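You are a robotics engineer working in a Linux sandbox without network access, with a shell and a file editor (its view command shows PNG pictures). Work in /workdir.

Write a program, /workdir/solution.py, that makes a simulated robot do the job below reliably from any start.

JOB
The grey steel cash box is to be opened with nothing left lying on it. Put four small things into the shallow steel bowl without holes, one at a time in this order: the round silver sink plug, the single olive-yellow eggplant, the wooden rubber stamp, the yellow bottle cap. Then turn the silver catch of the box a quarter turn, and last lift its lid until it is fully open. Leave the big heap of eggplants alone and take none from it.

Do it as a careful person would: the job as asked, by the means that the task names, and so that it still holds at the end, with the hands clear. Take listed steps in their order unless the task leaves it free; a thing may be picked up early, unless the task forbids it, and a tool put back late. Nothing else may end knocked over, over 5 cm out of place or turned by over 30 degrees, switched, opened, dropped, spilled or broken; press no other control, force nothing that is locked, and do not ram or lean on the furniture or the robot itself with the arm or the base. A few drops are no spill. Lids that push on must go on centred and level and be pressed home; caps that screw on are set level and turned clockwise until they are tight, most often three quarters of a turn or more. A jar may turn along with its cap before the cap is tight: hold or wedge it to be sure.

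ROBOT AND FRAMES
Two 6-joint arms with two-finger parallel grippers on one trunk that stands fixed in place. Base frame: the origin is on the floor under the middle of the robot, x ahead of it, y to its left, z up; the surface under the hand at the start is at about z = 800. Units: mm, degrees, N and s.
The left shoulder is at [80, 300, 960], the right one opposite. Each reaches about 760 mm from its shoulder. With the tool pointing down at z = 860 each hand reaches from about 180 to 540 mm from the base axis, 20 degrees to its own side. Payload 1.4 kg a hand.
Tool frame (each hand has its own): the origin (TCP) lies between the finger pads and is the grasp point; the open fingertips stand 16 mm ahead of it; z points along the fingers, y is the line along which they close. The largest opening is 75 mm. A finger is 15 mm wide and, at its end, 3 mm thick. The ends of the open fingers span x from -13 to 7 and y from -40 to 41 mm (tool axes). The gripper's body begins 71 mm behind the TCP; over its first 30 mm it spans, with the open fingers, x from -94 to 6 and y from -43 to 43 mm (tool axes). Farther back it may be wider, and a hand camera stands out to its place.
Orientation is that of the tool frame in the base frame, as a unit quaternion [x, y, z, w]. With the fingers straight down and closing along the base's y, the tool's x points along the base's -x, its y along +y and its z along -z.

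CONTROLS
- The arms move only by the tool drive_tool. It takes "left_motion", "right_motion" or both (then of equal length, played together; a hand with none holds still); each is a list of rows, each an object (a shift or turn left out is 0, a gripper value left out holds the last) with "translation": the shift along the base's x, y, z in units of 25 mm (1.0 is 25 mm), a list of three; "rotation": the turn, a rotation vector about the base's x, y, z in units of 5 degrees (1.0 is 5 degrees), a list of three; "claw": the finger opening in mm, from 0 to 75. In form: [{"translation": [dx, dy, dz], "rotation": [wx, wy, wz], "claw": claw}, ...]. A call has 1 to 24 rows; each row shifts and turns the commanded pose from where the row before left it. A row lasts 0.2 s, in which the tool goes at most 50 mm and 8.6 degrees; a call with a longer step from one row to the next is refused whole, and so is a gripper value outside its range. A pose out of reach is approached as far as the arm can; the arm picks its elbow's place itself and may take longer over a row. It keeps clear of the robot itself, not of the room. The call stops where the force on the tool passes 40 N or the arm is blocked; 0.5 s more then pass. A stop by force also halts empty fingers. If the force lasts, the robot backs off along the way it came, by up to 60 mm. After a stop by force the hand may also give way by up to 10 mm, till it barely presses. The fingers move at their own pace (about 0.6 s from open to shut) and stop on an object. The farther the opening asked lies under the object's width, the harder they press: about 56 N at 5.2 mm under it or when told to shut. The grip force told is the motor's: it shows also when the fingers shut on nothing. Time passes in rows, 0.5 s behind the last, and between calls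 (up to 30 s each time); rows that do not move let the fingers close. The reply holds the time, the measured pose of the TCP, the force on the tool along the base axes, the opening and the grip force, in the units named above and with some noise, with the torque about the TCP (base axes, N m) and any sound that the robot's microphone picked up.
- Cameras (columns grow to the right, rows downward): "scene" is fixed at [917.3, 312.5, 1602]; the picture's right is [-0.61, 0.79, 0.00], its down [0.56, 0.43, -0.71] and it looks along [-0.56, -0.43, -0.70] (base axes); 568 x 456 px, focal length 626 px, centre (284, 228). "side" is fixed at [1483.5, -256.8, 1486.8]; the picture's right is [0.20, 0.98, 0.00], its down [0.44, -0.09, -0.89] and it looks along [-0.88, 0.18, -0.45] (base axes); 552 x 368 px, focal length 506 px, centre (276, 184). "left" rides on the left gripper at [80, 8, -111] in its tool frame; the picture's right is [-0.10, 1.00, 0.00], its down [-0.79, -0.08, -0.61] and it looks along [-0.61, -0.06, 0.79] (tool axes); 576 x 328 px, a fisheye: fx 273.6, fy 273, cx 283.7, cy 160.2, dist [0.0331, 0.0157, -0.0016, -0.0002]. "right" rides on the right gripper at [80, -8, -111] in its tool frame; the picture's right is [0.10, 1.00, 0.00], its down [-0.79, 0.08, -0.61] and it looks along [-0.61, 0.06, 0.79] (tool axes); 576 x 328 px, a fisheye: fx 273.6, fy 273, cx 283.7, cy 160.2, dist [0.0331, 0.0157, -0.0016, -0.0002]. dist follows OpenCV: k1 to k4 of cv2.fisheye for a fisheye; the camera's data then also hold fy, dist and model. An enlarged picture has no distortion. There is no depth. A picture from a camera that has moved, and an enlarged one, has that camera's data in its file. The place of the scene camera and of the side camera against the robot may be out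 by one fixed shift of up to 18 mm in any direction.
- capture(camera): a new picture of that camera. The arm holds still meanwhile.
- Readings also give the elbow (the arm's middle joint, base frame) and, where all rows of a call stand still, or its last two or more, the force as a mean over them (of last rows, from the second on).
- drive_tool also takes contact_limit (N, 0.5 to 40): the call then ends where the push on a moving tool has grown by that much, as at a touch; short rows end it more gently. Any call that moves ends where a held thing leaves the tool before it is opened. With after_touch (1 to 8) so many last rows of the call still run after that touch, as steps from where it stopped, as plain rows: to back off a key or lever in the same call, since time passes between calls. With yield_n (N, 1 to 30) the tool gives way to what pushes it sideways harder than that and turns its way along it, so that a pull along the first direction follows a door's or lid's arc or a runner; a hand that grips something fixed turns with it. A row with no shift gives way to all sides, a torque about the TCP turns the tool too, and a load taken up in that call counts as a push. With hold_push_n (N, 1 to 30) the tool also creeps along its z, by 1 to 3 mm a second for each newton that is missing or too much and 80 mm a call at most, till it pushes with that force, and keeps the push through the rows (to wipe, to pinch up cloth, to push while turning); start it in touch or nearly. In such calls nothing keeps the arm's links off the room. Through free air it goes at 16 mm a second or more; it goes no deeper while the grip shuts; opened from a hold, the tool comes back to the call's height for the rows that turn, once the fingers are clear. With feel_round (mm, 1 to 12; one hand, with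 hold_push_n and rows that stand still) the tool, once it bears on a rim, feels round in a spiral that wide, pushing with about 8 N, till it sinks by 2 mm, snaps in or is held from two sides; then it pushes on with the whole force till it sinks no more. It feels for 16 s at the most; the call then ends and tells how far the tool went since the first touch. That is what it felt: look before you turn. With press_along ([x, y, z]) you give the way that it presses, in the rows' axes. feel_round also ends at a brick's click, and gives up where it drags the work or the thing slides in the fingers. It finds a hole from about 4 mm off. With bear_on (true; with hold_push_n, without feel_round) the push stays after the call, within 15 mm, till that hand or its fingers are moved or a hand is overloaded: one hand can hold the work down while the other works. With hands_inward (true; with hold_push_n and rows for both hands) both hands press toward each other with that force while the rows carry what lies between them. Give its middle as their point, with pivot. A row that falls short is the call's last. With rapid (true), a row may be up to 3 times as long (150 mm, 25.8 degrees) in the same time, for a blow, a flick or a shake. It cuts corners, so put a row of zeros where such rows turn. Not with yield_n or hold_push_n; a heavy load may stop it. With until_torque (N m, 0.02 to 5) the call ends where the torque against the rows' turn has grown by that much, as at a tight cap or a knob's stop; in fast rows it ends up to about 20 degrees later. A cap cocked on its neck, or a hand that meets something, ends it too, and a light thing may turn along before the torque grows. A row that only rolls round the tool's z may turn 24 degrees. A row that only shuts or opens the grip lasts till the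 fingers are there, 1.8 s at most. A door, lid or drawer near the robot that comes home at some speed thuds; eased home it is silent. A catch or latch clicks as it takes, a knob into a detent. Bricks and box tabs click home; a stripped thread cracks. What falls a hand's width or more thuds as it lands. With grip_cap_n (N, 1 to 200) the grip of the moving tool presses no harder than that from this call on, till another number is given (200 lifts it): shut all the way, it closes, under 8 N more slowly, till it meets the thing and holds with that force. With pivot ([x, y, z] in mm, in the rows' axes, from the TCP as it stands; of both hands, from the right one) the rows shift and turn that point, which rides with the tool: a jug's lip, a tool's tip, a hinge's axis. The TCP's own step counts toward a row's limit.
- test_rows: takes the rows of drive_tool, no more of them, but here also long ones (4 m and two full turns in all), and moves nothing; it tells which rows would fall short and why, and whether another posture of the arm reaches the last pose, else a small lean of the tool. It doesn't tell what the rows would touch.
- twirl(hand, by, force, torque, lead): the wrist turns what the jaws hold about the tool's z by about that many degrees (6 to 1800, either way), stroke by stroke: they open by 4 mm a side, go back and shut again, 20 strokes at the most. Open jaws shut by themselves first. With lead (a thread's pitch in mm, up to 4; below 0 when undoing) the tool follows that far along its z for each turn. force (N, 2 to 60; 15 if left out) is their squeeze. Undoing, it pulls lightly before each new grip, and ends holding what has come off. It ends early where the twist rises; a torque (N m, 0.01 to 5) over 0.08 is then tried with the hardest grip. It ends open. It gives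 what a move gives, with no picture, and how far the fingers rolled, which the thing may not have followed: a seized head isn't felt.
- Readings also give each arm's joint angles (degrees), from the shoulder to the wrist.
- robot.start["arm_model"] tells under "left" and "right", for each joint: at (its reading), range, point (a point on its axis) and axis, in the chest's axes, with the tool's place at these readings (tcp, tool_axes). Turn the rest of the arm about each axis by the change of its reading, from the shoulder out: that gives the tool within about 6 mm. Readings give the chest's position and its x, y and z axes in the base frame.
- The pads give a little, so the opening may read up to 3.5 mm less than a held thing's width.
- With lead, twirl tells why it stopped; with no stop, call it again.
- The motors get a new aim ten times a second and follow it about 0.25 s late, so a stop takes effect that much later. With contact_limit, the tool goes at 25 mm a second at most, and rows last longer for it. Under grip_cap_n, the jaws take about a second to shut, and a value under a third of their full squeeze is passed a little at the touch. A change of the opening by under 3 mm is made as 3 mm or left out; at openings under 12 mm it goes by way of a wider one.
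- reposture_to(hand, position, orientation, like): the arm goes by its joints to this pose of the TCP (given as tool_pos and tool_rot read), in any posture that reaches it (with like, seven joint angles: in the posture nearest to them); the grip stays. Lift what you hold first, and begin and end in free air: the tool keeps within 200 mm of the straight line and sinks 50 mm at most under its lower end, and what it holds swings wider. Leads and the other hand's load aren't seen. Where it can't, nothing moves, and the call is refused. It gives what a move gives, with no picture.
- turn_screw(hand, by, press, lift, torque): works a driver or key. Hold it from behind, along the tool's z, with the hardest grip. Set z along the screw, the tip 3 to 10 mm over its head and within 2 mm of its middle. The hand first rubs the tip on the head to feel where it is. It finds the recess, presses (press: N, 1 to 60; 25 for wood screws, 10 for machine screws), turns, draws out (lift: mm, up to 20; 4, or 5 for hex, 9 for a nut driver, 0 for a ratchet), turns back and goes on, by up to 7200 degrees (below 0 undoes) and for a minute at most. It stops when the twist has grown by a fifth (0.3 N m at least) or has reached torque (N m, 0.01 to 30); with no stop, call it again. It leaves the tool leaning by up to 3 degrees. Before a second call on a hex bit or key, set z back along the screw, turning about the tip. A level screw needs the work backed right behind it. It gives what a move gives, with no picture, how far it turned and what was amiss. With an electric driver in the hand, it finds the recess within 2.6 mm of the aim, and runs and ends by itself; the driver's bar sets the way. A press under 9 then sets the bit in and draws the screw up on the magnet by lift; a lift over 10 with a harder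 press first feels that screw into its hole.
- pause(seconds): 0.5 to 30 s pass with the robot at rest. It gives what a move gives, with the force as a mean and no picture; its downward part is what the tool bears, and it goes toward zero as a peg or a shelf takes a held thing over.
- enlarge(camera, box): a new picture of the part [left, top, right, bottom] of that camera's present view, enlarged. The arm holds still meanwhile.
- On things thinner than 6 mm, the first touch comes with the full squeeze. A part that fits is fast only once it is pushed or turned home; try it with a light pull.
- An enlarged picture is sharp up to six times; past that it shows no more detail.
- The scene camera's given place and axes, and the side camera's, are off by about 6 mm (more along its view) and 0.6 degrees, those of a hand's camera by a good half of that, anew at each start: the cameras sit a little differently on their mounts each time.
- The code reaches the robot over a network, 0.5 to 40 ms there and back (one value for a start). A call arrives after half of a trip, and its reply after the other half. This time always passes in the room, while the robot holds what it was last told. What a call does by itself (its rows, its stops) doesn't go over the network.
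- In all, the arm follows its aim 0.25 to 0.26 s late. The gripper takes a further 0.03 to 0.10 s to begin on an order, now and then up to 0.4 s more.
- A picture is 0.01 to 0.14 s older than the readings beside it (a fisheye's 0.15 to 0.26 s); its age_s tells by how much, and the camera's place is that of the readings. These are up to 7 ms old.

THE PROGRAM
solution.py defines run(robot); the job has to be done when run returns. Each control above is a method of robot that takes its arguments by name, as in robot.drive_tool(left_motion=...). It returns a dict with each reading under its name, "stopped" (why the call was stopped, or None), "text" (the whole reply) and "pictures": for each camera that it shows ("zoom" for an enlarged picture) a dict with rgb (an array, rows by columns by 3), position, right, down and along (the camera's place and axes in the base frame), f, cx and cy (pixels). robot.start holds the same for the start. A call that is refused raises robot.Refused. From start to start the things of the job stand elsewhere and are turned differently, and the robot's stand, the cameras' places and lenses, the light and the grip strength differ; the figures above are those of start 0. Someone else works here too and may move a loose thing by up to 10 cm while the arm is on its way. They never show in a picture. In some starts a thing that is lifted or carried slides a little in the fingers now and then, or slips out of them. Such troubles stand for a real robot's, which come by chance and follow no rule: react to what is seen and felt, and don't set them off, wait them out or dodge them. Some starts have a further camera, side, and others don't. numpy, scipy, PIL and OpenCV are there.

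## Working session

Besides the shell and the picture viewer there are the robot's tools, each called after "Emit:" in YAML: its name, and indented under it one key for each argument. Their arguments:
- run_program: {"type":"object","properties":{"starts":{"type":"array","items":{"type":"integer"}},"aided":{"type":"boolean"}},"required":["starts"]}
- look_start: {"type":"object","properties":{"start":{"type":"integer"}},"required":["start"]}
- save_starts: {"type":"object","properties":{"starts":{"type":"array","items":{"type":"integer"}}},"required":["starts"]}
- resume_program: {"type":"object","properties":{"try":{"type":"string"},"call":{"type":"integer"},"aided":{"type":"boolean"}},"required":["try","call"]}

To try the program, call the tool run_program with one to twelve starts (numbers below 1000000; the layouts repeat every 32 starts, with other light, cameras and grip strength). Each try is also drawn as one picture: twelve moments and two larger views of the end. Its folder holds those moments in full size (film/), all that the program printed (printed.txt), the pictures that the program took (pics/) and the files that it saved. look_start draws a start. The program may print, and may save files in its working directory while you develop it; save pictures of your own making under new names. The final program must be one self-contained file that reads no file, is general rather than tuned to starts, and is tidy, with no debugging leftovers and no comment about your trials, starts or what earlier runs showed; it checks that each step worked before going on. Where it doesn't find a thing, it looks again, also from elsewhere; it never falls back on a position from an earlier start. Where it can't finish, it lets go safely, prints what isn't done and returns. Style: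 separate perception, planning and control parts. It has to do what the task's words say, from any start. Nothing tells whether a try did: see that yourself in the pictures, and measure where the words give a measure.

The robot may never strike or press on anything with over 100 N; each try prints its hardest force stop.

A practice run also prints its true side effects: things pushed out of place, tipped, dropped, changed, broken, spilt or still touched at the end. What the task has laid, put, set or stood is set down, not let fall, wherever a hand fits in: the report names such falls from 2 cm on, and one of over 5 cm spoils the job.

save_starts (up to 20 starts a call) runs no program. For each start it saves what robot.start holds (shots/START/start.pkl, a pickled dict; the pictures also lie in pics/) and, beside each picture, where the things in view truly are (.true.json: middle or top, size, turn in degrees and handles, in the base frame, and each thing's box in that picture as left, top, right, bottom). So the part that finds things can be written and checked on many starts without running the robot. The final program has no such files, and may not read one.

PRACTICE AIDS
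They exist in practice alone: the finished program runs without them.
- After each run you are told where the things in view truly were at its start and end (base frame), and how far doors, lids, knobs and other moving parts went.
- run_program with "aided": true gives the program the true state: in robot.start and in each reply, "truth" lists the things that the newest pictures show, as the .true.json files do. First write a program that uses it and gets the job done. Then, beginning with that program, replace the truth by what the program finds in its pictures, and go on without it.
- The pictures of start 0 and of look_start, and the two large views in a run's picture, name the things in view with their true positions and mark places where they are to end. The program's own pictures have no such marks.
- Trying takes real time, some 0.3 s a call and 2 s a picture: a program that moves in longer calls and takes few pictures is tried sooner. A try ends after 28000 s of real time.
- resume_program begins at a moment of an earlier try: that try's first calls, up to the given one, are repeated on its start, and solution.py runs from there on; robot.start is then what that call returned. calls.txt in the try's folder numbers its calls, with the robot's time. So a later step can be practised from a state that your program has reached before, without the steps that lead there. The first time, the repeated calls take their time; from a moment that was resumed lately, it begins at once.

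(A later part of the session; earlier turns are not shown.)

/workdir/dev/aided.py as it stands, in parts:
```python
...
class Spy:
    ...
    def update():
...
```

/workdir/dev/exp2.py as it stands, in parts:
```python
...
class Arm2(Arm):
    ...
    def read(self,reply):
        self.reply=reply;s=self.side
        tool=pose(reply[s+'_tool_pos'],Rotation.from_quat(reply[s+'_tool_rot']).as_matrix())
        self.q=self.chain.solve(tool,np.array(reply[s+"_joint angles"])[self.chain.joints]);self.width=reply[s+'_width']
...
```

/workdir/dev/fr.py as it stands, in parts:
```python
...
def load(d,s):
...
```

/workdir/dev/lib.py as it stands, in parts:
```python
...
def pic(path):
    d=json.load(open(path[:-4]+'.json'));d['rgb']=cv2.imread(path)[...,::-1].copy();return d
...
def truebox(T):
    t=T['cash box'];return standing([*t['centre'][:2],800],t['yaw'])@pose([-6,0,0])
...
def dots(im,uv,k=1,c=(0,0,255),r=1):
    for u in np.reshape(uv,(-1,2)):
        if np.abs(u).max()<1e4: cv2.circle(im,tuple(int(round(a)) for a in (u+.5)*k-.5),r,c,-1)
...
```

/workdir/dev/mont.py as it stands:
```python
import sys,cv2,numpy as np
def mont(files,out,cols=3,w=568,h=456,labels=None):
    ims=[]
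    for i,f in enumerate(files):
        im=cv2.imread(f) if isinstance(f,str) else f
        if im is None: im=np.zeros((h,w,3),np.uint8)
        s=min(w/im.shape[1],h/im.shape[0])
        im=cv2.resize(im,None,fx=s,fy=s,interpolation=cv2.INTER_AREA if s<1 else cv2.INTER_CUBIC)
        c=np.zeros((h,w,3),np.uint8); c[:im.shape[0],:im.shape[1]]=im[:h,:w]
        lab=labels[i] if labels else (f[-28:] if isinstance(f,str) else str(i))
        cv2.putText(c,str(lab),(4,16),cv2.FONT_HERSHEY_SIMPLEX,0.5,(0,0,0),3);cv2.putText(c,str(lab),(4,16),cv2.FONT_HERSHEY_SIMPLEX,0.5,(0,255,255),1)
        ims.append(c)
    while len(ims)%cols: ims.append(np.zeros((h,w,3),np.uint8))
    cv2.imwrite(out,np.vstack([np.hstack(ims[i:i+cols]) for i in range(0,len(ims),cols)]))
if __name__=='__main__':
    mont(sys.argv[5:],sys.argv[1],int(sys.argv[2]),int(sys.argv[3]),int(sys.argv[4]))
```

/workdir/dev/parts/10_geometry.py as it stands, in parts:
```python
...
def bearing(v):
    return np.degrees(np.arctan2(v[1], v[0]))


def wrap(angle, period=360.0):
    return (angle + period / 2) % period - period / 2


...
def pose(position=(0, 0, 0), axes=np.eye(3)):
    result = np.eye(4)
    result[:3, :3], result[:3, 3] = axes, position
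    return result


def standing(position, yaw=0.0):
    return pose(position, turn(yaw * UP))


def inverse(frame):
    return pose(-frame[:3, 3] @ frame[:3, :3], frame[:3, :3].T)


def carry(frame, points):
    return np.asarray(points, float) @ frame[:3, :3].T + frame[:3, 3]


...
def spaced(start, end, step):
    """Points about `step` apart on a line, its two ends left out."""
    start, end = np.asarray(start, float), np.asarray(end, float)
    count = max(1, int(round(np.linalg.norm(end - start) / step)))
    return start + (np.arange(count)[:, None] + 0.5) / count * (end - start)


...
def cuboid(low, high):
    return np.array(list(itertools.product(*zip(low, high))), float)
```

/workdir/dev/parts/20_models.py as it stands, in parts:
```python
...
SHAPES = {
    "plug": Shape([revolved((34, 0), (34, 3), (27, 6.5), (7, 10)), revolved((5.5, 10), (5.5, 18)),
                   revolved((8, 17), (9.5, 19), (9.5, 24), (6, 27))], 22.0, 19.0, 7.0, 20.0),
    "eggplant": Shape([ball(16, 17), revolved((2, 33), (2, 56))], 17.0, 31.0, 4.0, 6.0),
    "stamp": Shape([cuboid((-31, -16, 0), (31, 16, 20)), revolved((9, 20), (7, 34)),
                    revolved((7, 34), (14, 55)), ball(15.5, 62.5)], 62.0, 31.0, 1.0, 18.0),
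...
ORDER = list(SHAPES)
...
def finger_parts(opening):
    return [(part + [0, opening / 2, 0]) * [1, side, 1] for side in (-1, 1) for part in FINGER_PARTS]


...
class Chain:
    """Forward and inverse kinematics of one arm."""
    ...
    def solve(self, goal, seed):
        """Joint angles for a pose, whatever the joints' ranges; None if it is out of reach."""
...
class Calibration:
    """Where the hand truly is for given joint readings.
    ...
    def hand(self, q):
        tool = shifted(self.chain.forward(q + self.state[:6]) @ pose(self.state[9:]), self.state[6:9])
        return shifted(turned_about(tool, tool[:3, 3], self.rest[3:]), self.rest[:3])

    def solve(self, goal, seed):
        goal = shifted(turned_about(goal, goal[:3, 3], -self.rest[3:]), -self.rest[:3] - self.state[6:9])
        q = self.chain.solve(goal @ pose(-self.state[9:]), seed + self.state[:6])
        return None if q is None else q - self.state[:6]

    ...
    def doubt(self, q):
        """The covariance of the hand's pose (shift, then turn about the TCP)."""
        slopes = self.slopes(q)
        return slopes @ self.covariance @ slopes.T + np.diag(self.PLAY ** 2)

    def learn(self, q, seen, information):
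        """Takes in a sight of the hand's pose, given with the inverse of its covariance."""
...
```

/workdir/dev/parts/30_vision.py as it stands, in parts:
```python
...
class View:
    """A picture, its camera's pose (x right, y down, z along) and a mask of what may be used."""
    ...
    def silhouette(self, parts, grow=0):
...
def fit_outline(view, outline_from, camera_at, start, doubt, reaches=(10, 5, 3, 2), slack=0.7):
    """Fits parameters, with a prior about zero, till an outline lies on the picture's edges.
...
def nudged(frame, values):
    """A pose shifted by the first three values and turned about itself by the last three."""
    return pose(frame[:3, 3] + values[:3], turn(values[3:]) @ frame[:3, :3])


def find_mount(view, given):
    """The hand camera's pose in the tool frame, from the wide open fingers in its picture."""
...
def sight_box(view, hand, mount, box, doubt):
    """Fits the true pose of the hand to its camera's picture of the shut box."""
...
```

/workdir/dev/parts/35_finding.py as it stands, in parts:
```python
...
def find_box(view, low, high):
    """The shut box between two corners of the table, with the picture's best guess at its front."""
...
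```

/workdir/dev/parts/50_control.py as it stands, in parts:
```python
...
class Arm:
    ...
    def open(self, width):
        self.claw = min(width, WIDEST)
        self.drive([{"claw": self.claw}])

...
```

View /workdir/v/a.png

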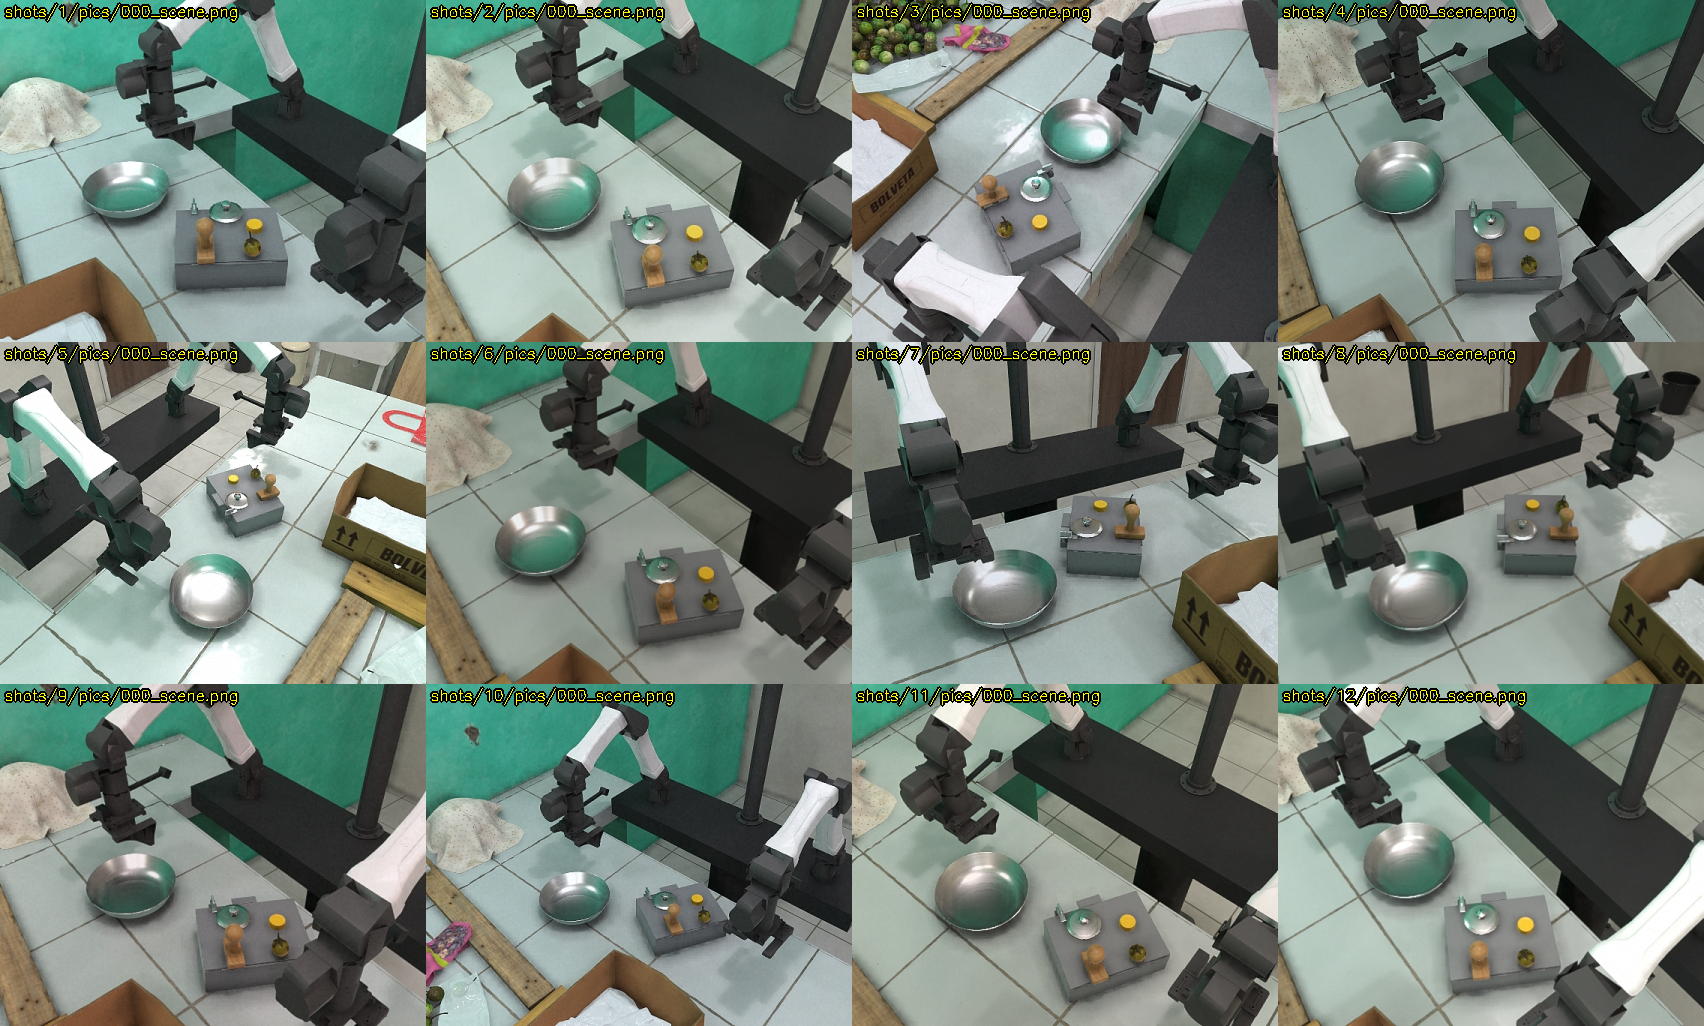

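View /workdir/v/b.png

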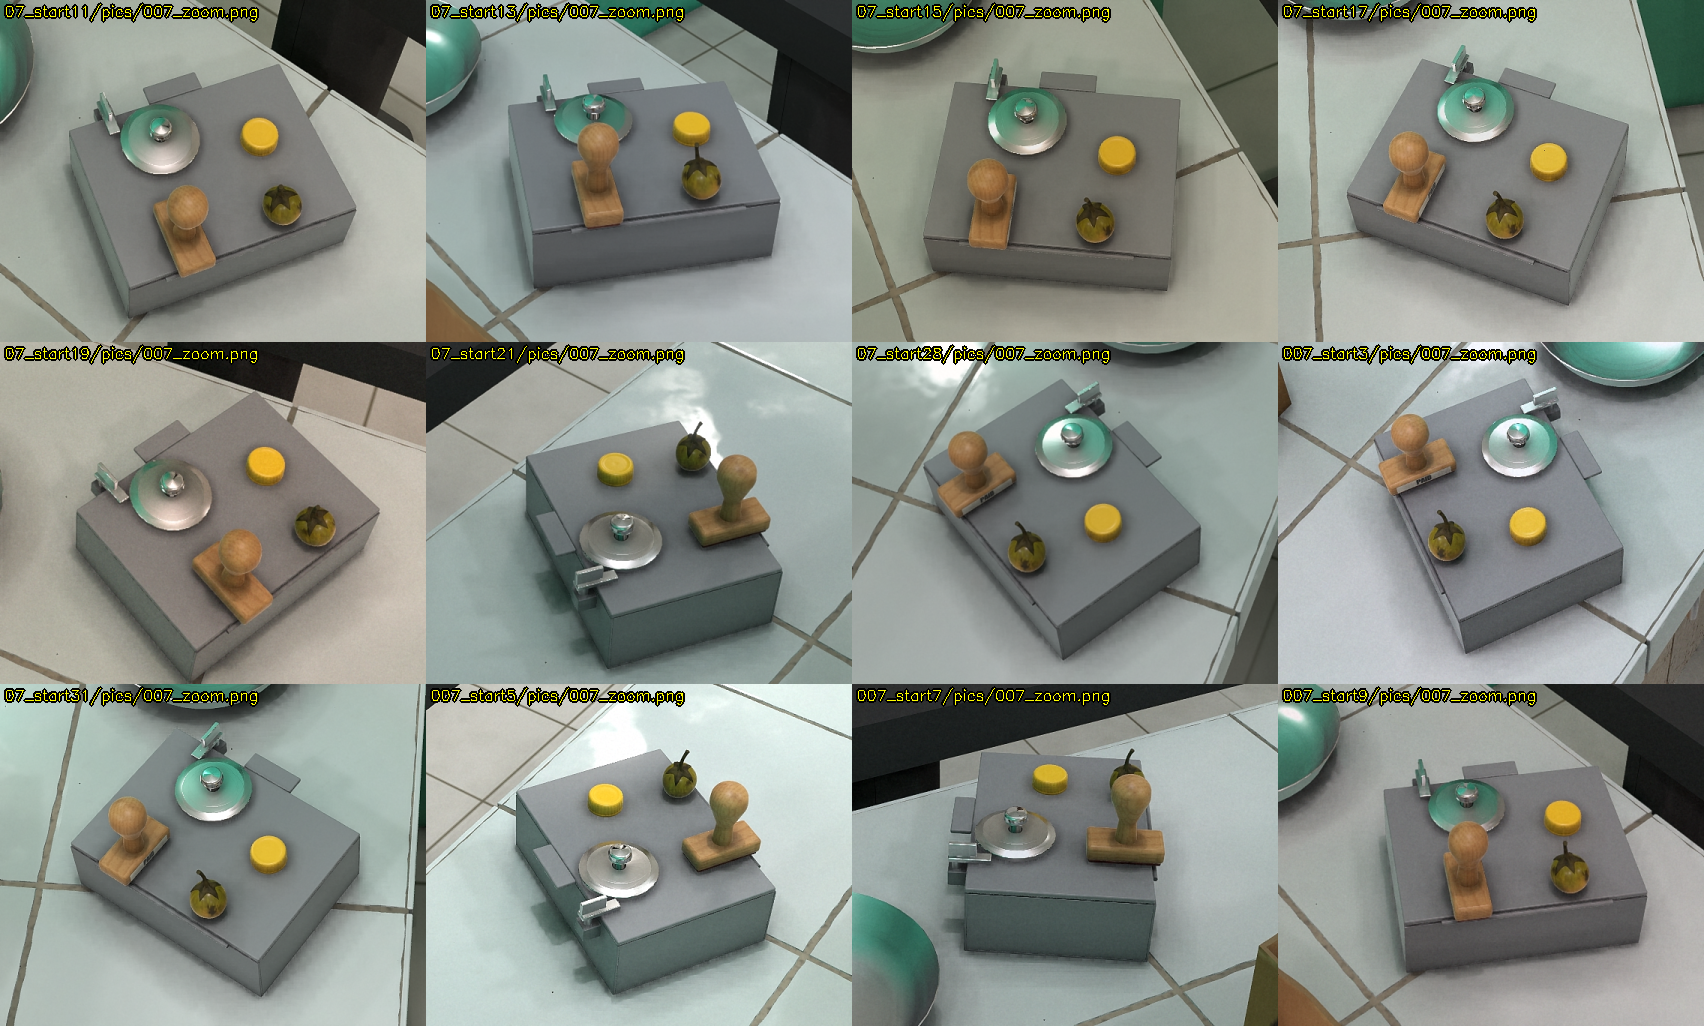

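```bash
cd /workdir; cat > dev/mkdata.py <<'E'
exec(open('/workdir/dev/lib.py').read())
def tool(r,h='right'):return pose(r[h+'_tool_pos'],Rotation.from_quat(r[h+'_tool_rot']).as_matrix())
def register(v,B):
    b,f=find_box(v,B[:2,3]-40,B[:2,3]+40)
    if abs(wrap(bearing(b[:3,0])+120))>20: print('FLIP')
    f=fit_outline(v,box_outline,lambda x:inverse(nudged(b,x))@v.camera,np.zeros(6),np.diag(np.array([10,10,10,.6,.6,3])**2),(4,3,2,2),.9)
    return B@inverse(nudged(b,f.values))@v.camera,f,nudged(b,f.values)[:3,3]-B[:3,3]
out=[]
for d in sorted(glob.glob('runs/00[67]_start*')):
    s=int(d.split('start')[1]);st=pickle.load(open(f'shots/{s}/start.pkl','rb'));L=pickle.load(open(d+'/calls.pkl','rb'))
    ch=Chain(st['arm_model']['right'],np.array(st['chest position']));cal=Calibration(ch)
    v=View(pic(d+'/pics/000_right.png'));given=inverse(tool(st))@v.camera;mount,_=find_mount(v,given);cams={};last=st;n=0
    files=[f for f in sorted(glob.glob(d+'/pics/*.png')) if '/000_' not in f]
    for i,(name,kw,r,T) in enumerate(L):
        if name=='drive_tool': last=r;continue
        cam=kw['camera'];f=files.pop(0);assert ('zoom' if name=='enlarge' else cam) in f
        if cam!='scene' and cam!='right':continue
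        B=truebox(T);v=View(pic(f));e=dict(file=f,s=s,cam=cam,zoom=name=='enlarge',T=T,width=last['right_width'],t=last['t'],reply=last)
        if cam=='right':
            q=ch.solve(v.camera@inverse(given),np.array(last['right_joint angles'])[ch.joints]);hand=cal.hand(q);v.camera=hand@mount
            if last['right_width']>74 and T['cash box lid']['now']<1:
                v.free=~v.silhouette([carry(hand,p) for p in finger_parts(75)]+[carry(hand,np.vstack([spaced((7,-60,-57),(7,60,-57),10),spaced((7,-55,-100),(7,55,-100),10)]))],4)
                ft=sight_box(v,hand,mount,B,cal.doubt(q))
                if ft.hits>30 and ft.share>.4:cal.learn(q,nudged(hand,ft.values),ft.information)
            e.update(hand=cal.hand(q),camera=cal.hand(q)@mount,n=n);n+=1
        else:
            if cam not in cams:
                if name!='enlarge':continue
                c,ft,off=register(v,B);cams[cam]=c@inverse(v.camera);print(s,cam,off,ft.values[3:],round(ft.share,2),end=' | ')
            e.update(camera=cams[cam]@v.camera)
        out.append(e)
    print()
pickle.dump(out,open('v/data.pkl','wb'));print(len(out))
E
python dev/mkdata.py
python - <<'E'
exec(open('/workdir/dev/lib.py').read())
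D=pickle.load(open('v/data.pkl','rb'))
F=[e for s in (5,7,13,28) for e in D if e['s']==s and e['cam']=='right' and e['n'] in (2,7,12,17)]
mont([e['file'] for e in F],'v/a.png',4,432,246)
F=[[e for e in D if e['s']==s and e['zoom']][3] for s in (1,2,3,5,7,9,11,13,15,17,19,21)]
mont([e['file'] for e in F],'v/b.png',4,426,342)
E
```

```text
1 scene [-1.3 -4.6 19.1] [ 0.1  0.3 -0.2] 0.84 | 
2 scene [-11.4  -1.2  12.1] [ 0.3 -0.1 -0.1] 0.77 | 
11 scene [ 8.9 -0.3  2.7] [-0.  -1.   0.2] 0.7 | 
13 scene [ 5.6  0.4 13.1] [ 0.2 -0.2 -0. ] 0.77 | 
15 scene [10.4  5.8 12.6] [-0.  -0.3  0.1] 0.77 | 
17 scene [ 0.3 -2.1  2.7] [ 0.6 -0.  -0. ] 0.88 | 
19 scene [12.1 12.  19. ] [ 0.9 -0.6 -0.3] 0.73 | 
21 scene [ 13.9 -11.2   6. ] [-0.9 -0.   0.3] 0.74 | 
28 scene [ 5.1 -2.7 10. ] [ 0.1 -0.   0. ] 0.72 | 
3 scene [  7.3 -14.3  -2.4] [ 0. -0.  0.] 0.71 | 
31 scene [-3.3  0.3 12.6] [ 0.5  0.3 -0.1] 0.87 | 
5 scene [-5.9  8.3 -3.5] [-0.7  0.6  0.7] 0.79 | 
7 scene [-16.1   0.5  12.5] [-0.1  0.8  0.2] 0.73 | 
9 scene [-16.9   2.6  -4.5] [ 1.1  0.1 -0.5] 0.77 | 
1099
```

View /workdir/v/a.png

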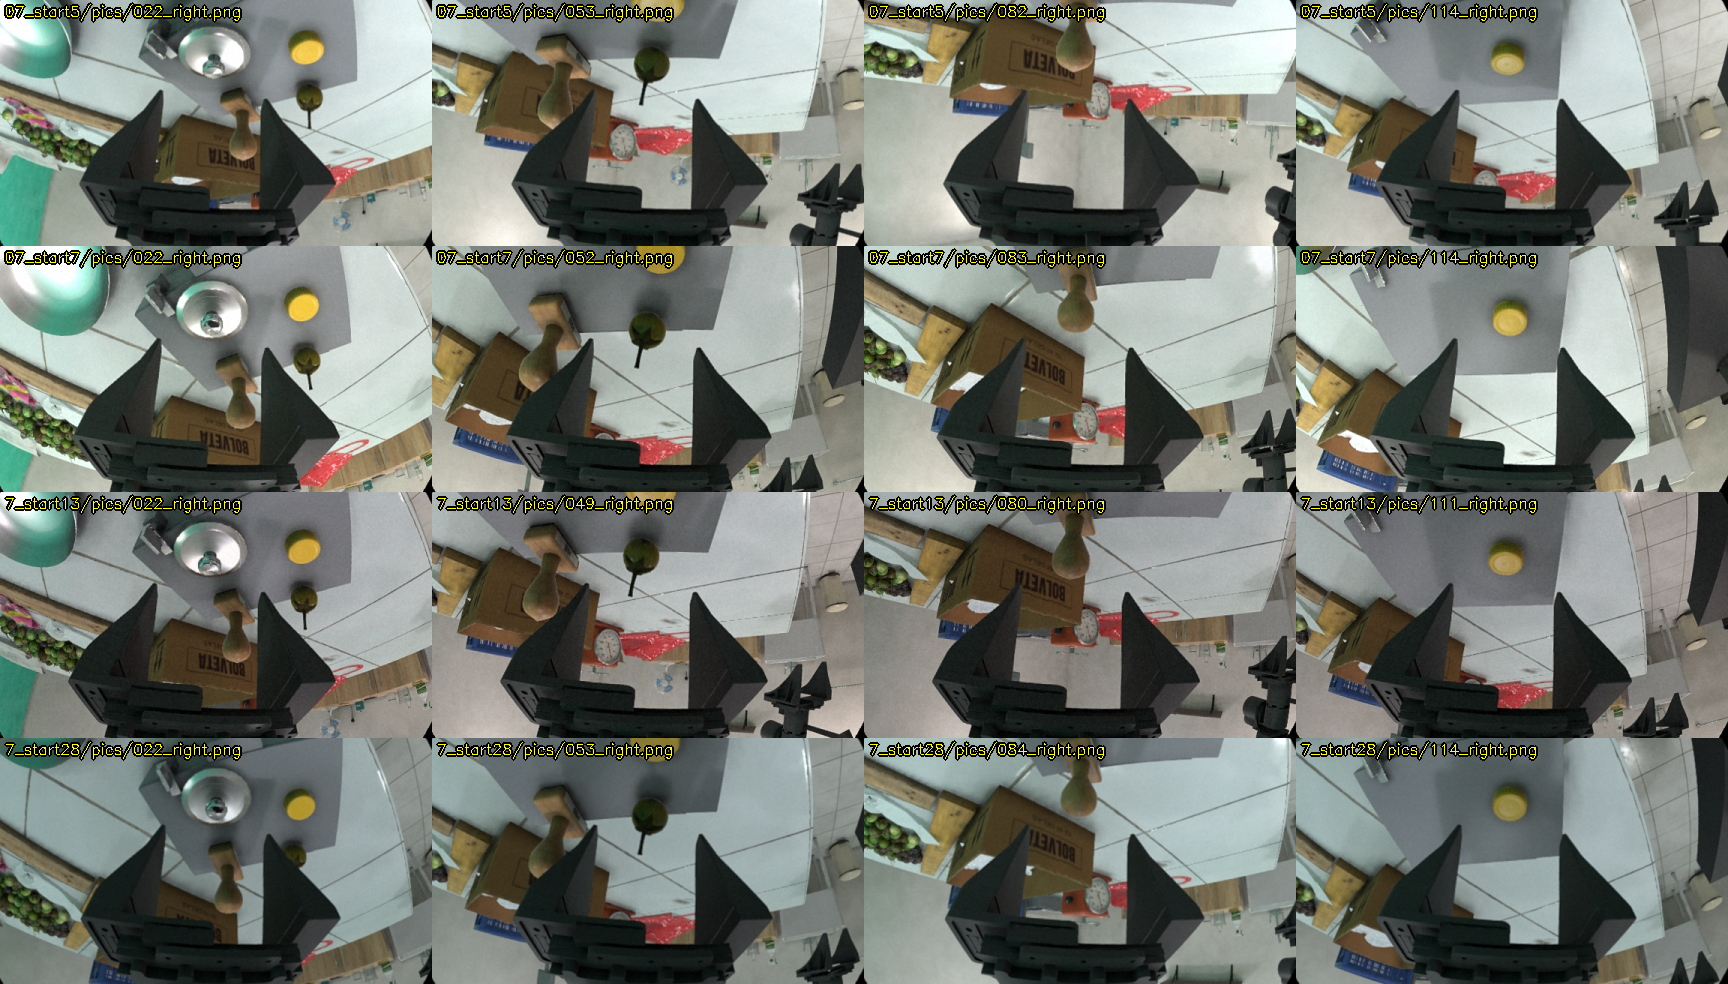

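View /workdir/v/b.png

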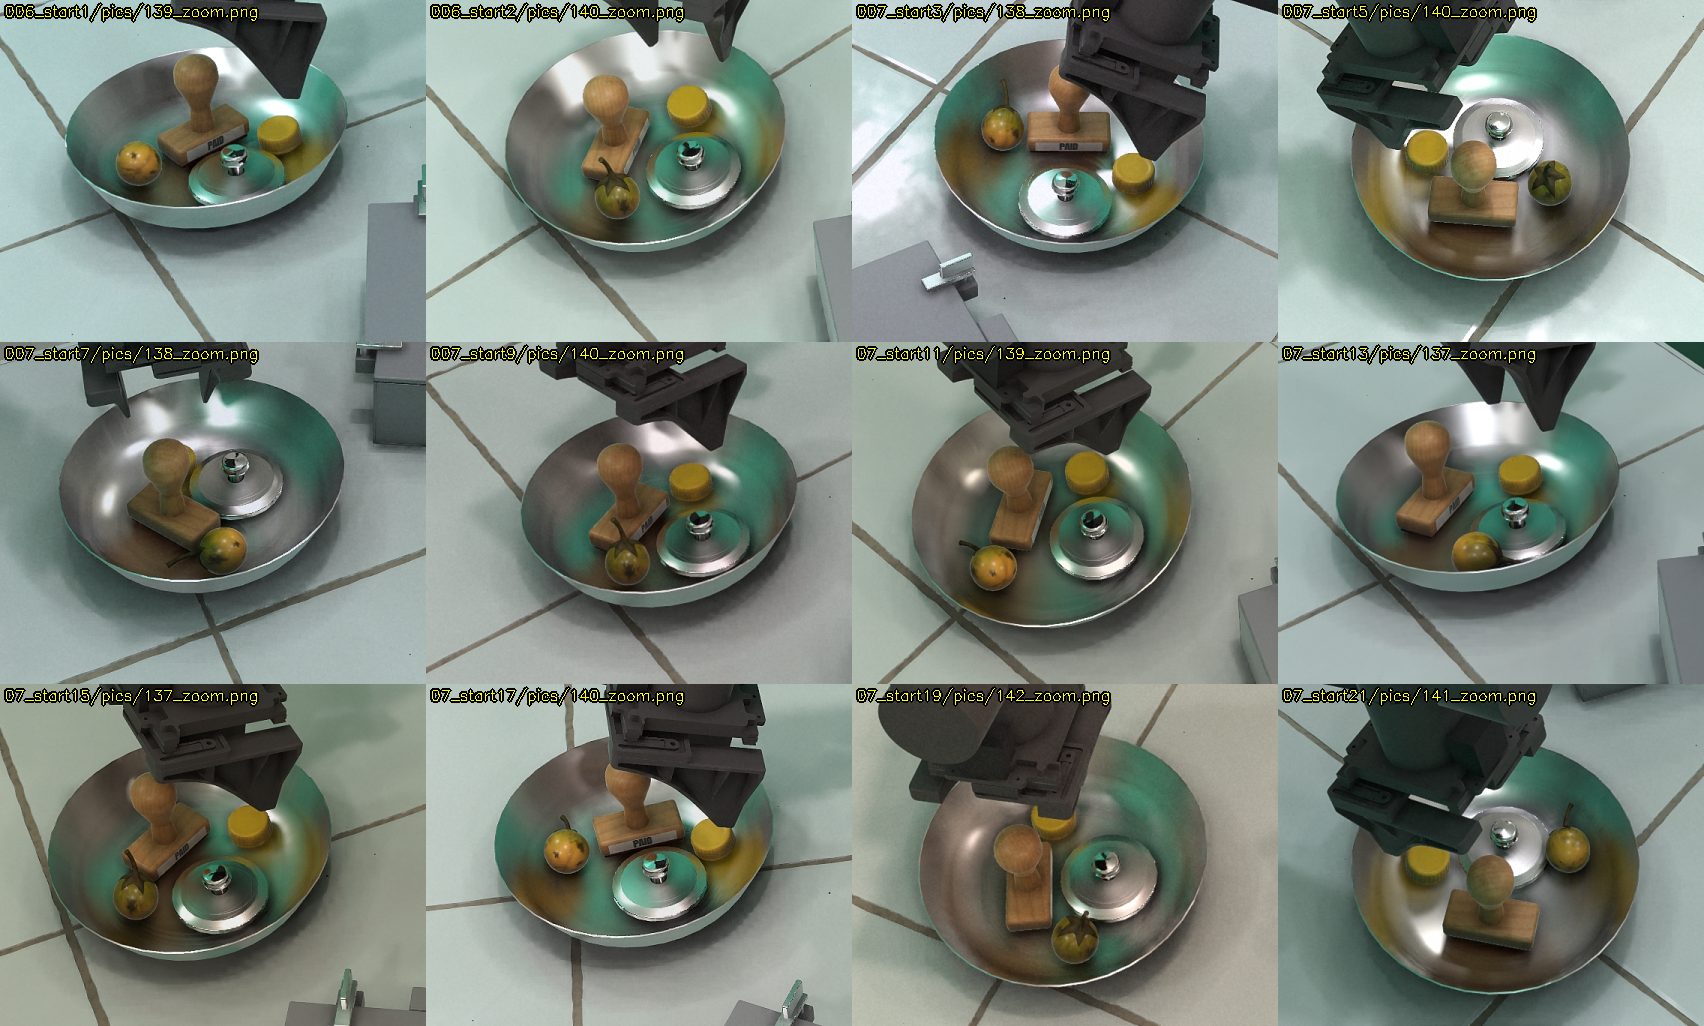

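```bash
cd /workdir; python - <<'E'
exec(open('/workdir/dev/lib.py').read())
D=pickle.load(open('v/data.pkl','rb'))
F=[];L=[]
for s in (5,7,13,28):
    R=[e for e in D if e['s']==s and e['cam']=='right'];Z=[e for e in D if e['s']==s and e['zoom']]
    for e in (R[22],R[24],Z[4],Z[5]): F.append(e['file']);L.append(f"{s} catch {e['T']['cash box catch']['now']} lid {e['T']['cash box lid']['now']}")
mont(F,'v/a.png',4,426,300,L)
E
```

```text
(no output)
```

View /workdir/v/a.png

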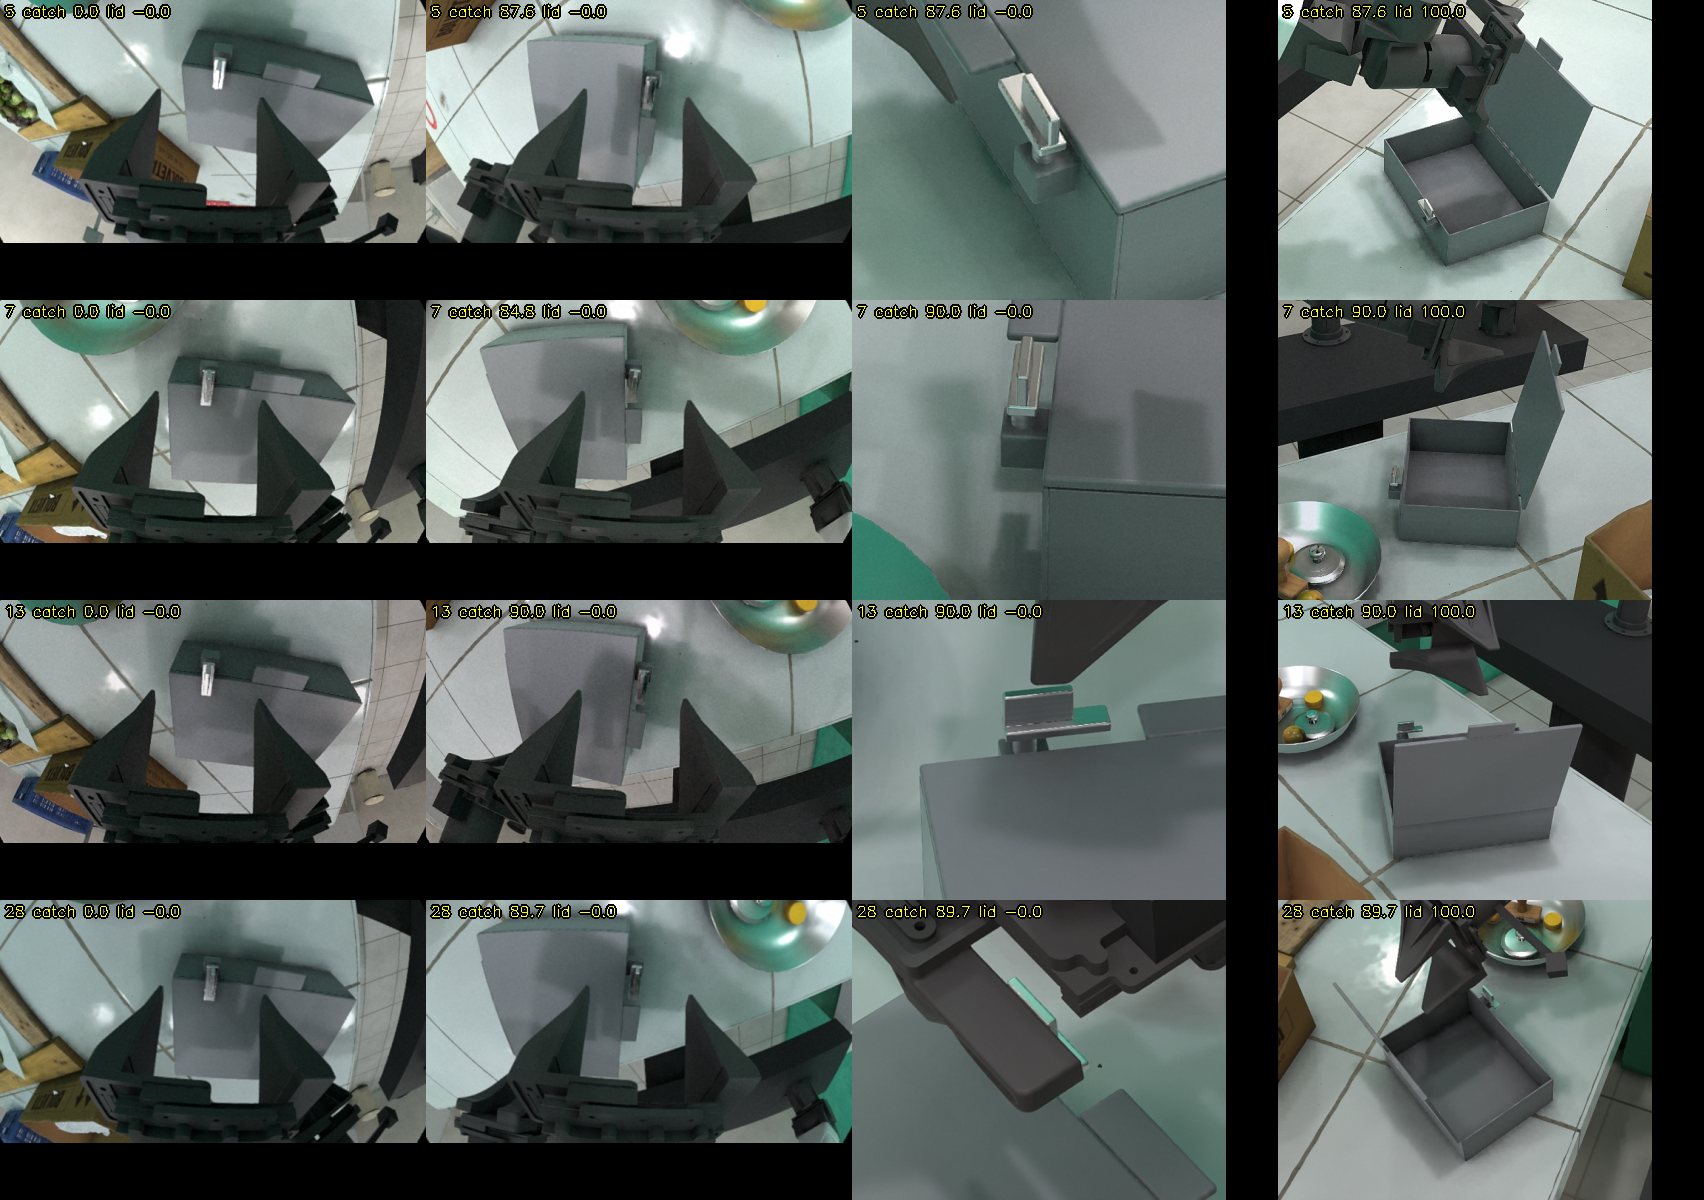

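```bash
cd /workdir; cat >> dev/lib.py <<'E'
NAMES={'plug':'plug','eggplant':'eggplant','stamp':'rubber stamp','cap':'lid'}
def dataview(e):
    v=View(pic(e['file']));v.camera=e['camera']
    if e['cam']=='right':v.free=~v.silhouette([carry(e['hand'],p) for p in finger_parts(e['width'])]+[carry(e['hand'],np.vstack([spaced((7,-60,-57),(7,60,-57),10),spaced((7,-55,-100),(7,55,-100),10)]))],4)
    return v
def truething(T,n):
    t=T[NAMES[n]];return standing([*t['centre'][:2],t['centre'][2]-t['size'][2]/2+(1 if n=='eggplant' else 0)],t['yaw'])
E
cat > dev/col.py <<'E'
exec(open('/workdir/dev/lib.py').read())
D=pickle.load(open('v/data.pkl','rb'));S={}
def feats(v):
    w=np.percentile(v.smooth[::4,::4],80,axis=(0,1));x=np.log((v.smooth+8)/(w+8));return np.dstack([x[...,0]-x[...,1],x[...,1]-x[...,2],x[...,:2].mean(2)])
for e in D:
    if not((e['zoom'] and e['t']<10) or (e['cam']=='right' and e['n'] in(0,1,2))):continue
    v=dataview(e);f=feats(v);M={n:v.silhouette([carry(truething(e['T'],n),p) for p in SHAPES[n].parts[:1 if n=='eggplant' else 9]]) for n in ORDER}
    M['lid']=v.silhouette([carry(truebox(e['T']),cuboid((-75,-100,66),(75,100,67)))])
    for n,m in M.items():
        for k,o in M.items():
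            if k!=n and k!='lid':m=m&~o
        m=cv2.erode((m&v.free).astype(np.uint8),np.ones((5,5)))>0
        if m.sum()>50:S.setdefault((n,e['cam']),[]).append(f[m][np.random.randint(m.sum(),size=300)])
np.set_printoptions(precision=2)
for k in sorted(S):
    a=np.vstack(S[k]);print(k,*np.percentile(a,[5,25,50,75,95],axis=0).T)
ims=[]
for i,j,sx,sy in((1,0,(-.3,2.5),(-.3,.8)),(1,2,(-.3,2.5),(-2.6,.6)),(0,2,(-.3,.8),(-2.6,.6))):
    im=np.full((520,560,3),255,np.uint8)
    for (n,c),a in S.items():
        a=np.vstack(a)[::3];col={'plug':(255,200,0),'eggplant':(0,140,0),'stamp':(0,0,255),'cap':(0,210,255),'lid':(90,90,90)}[n]
        dots(im,np.c_[(a[:,i]-sx[0])/(sx[1]-sx[0])*560,520-(a[:,j]-sy[0])/(sy[1]-sy[0])*520],1,col,1)
    ims.append(im)
mont(ims,'v/a.png',3,560,520,['x G/B -.3..2.5  y R/G -.3...8','x G/B y lum -2.6...6','x R/G y lum'])
E
python dev/col.py
```

```text
('cap', 'right') [0.02 0.09 0.18 0.22 0.26] [0.61 0.82 0.92 1.01 1.11] [-1.05 -0.8  -0.06  0.11  0.19]
('cap', 'scene') [0.17 0.22 0.25 0.27 0.31] [0.77 0.99 1.09 1.2  1.31] [-0.65 -0.32  0.09  0.13  0.15]
('eggplant', 'right') [-0.03  0.01  0.04  0.09  0.15] [0.27 0.47 0.66 0.78 0.89] [-1.59 -1.28 -1.08 -0.91 -0.62]
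('eggplant', 'scene') [0.03 0.1  0.16 0.19 0.23] [0.24 0.4  0.68 0.89 1.05] [-1.31 -1.09 -0.81 -0.55 -0.44]
('lid', 'right') [-0.03 -0.01  0.    0.02  0.05] [-0.07 -0.06 -0.05 -0.04 -0.01] [-0.61 -0.4  -0.33 -0.27 -0.2 ]
('lid', 'scene') [-0.01  0.02  0.03  0.04  0.05] [-0.04 -0.04 -0.03 -0.02 -0.01] [-0.61 -0.4  -0.36 -0.33 -0.28]
('plug', 'right') [-0.18 -0.    0.02  0.04  0.07] [-0.06 -0.03 -0.01  0.01  0.06] [-0.85 -0.34 -0.15  0.11  0.34]
('plug', 'scene') [-0.57 -0.38 -0.06  0.05  0.08] [-0.03  0.02  0.05  0.1   0.14] [-0.87 -0.56 -0.38 -0.18  0.22]
('stamp', 'right') [0.01 0.08 0.16 0.24 0.29] [0.01 0.19 0.29 0.37 0.45] [-1.41 -1.08 -0.77 -0.39 -0.19]
('stamp', 'scene') [0.07 0.23 0.3  0.33 0.37] [0.02 0.32 0.37 0.4  0.45] [-0.96 -0.6  -0.4  -0.24 -0.14]
```

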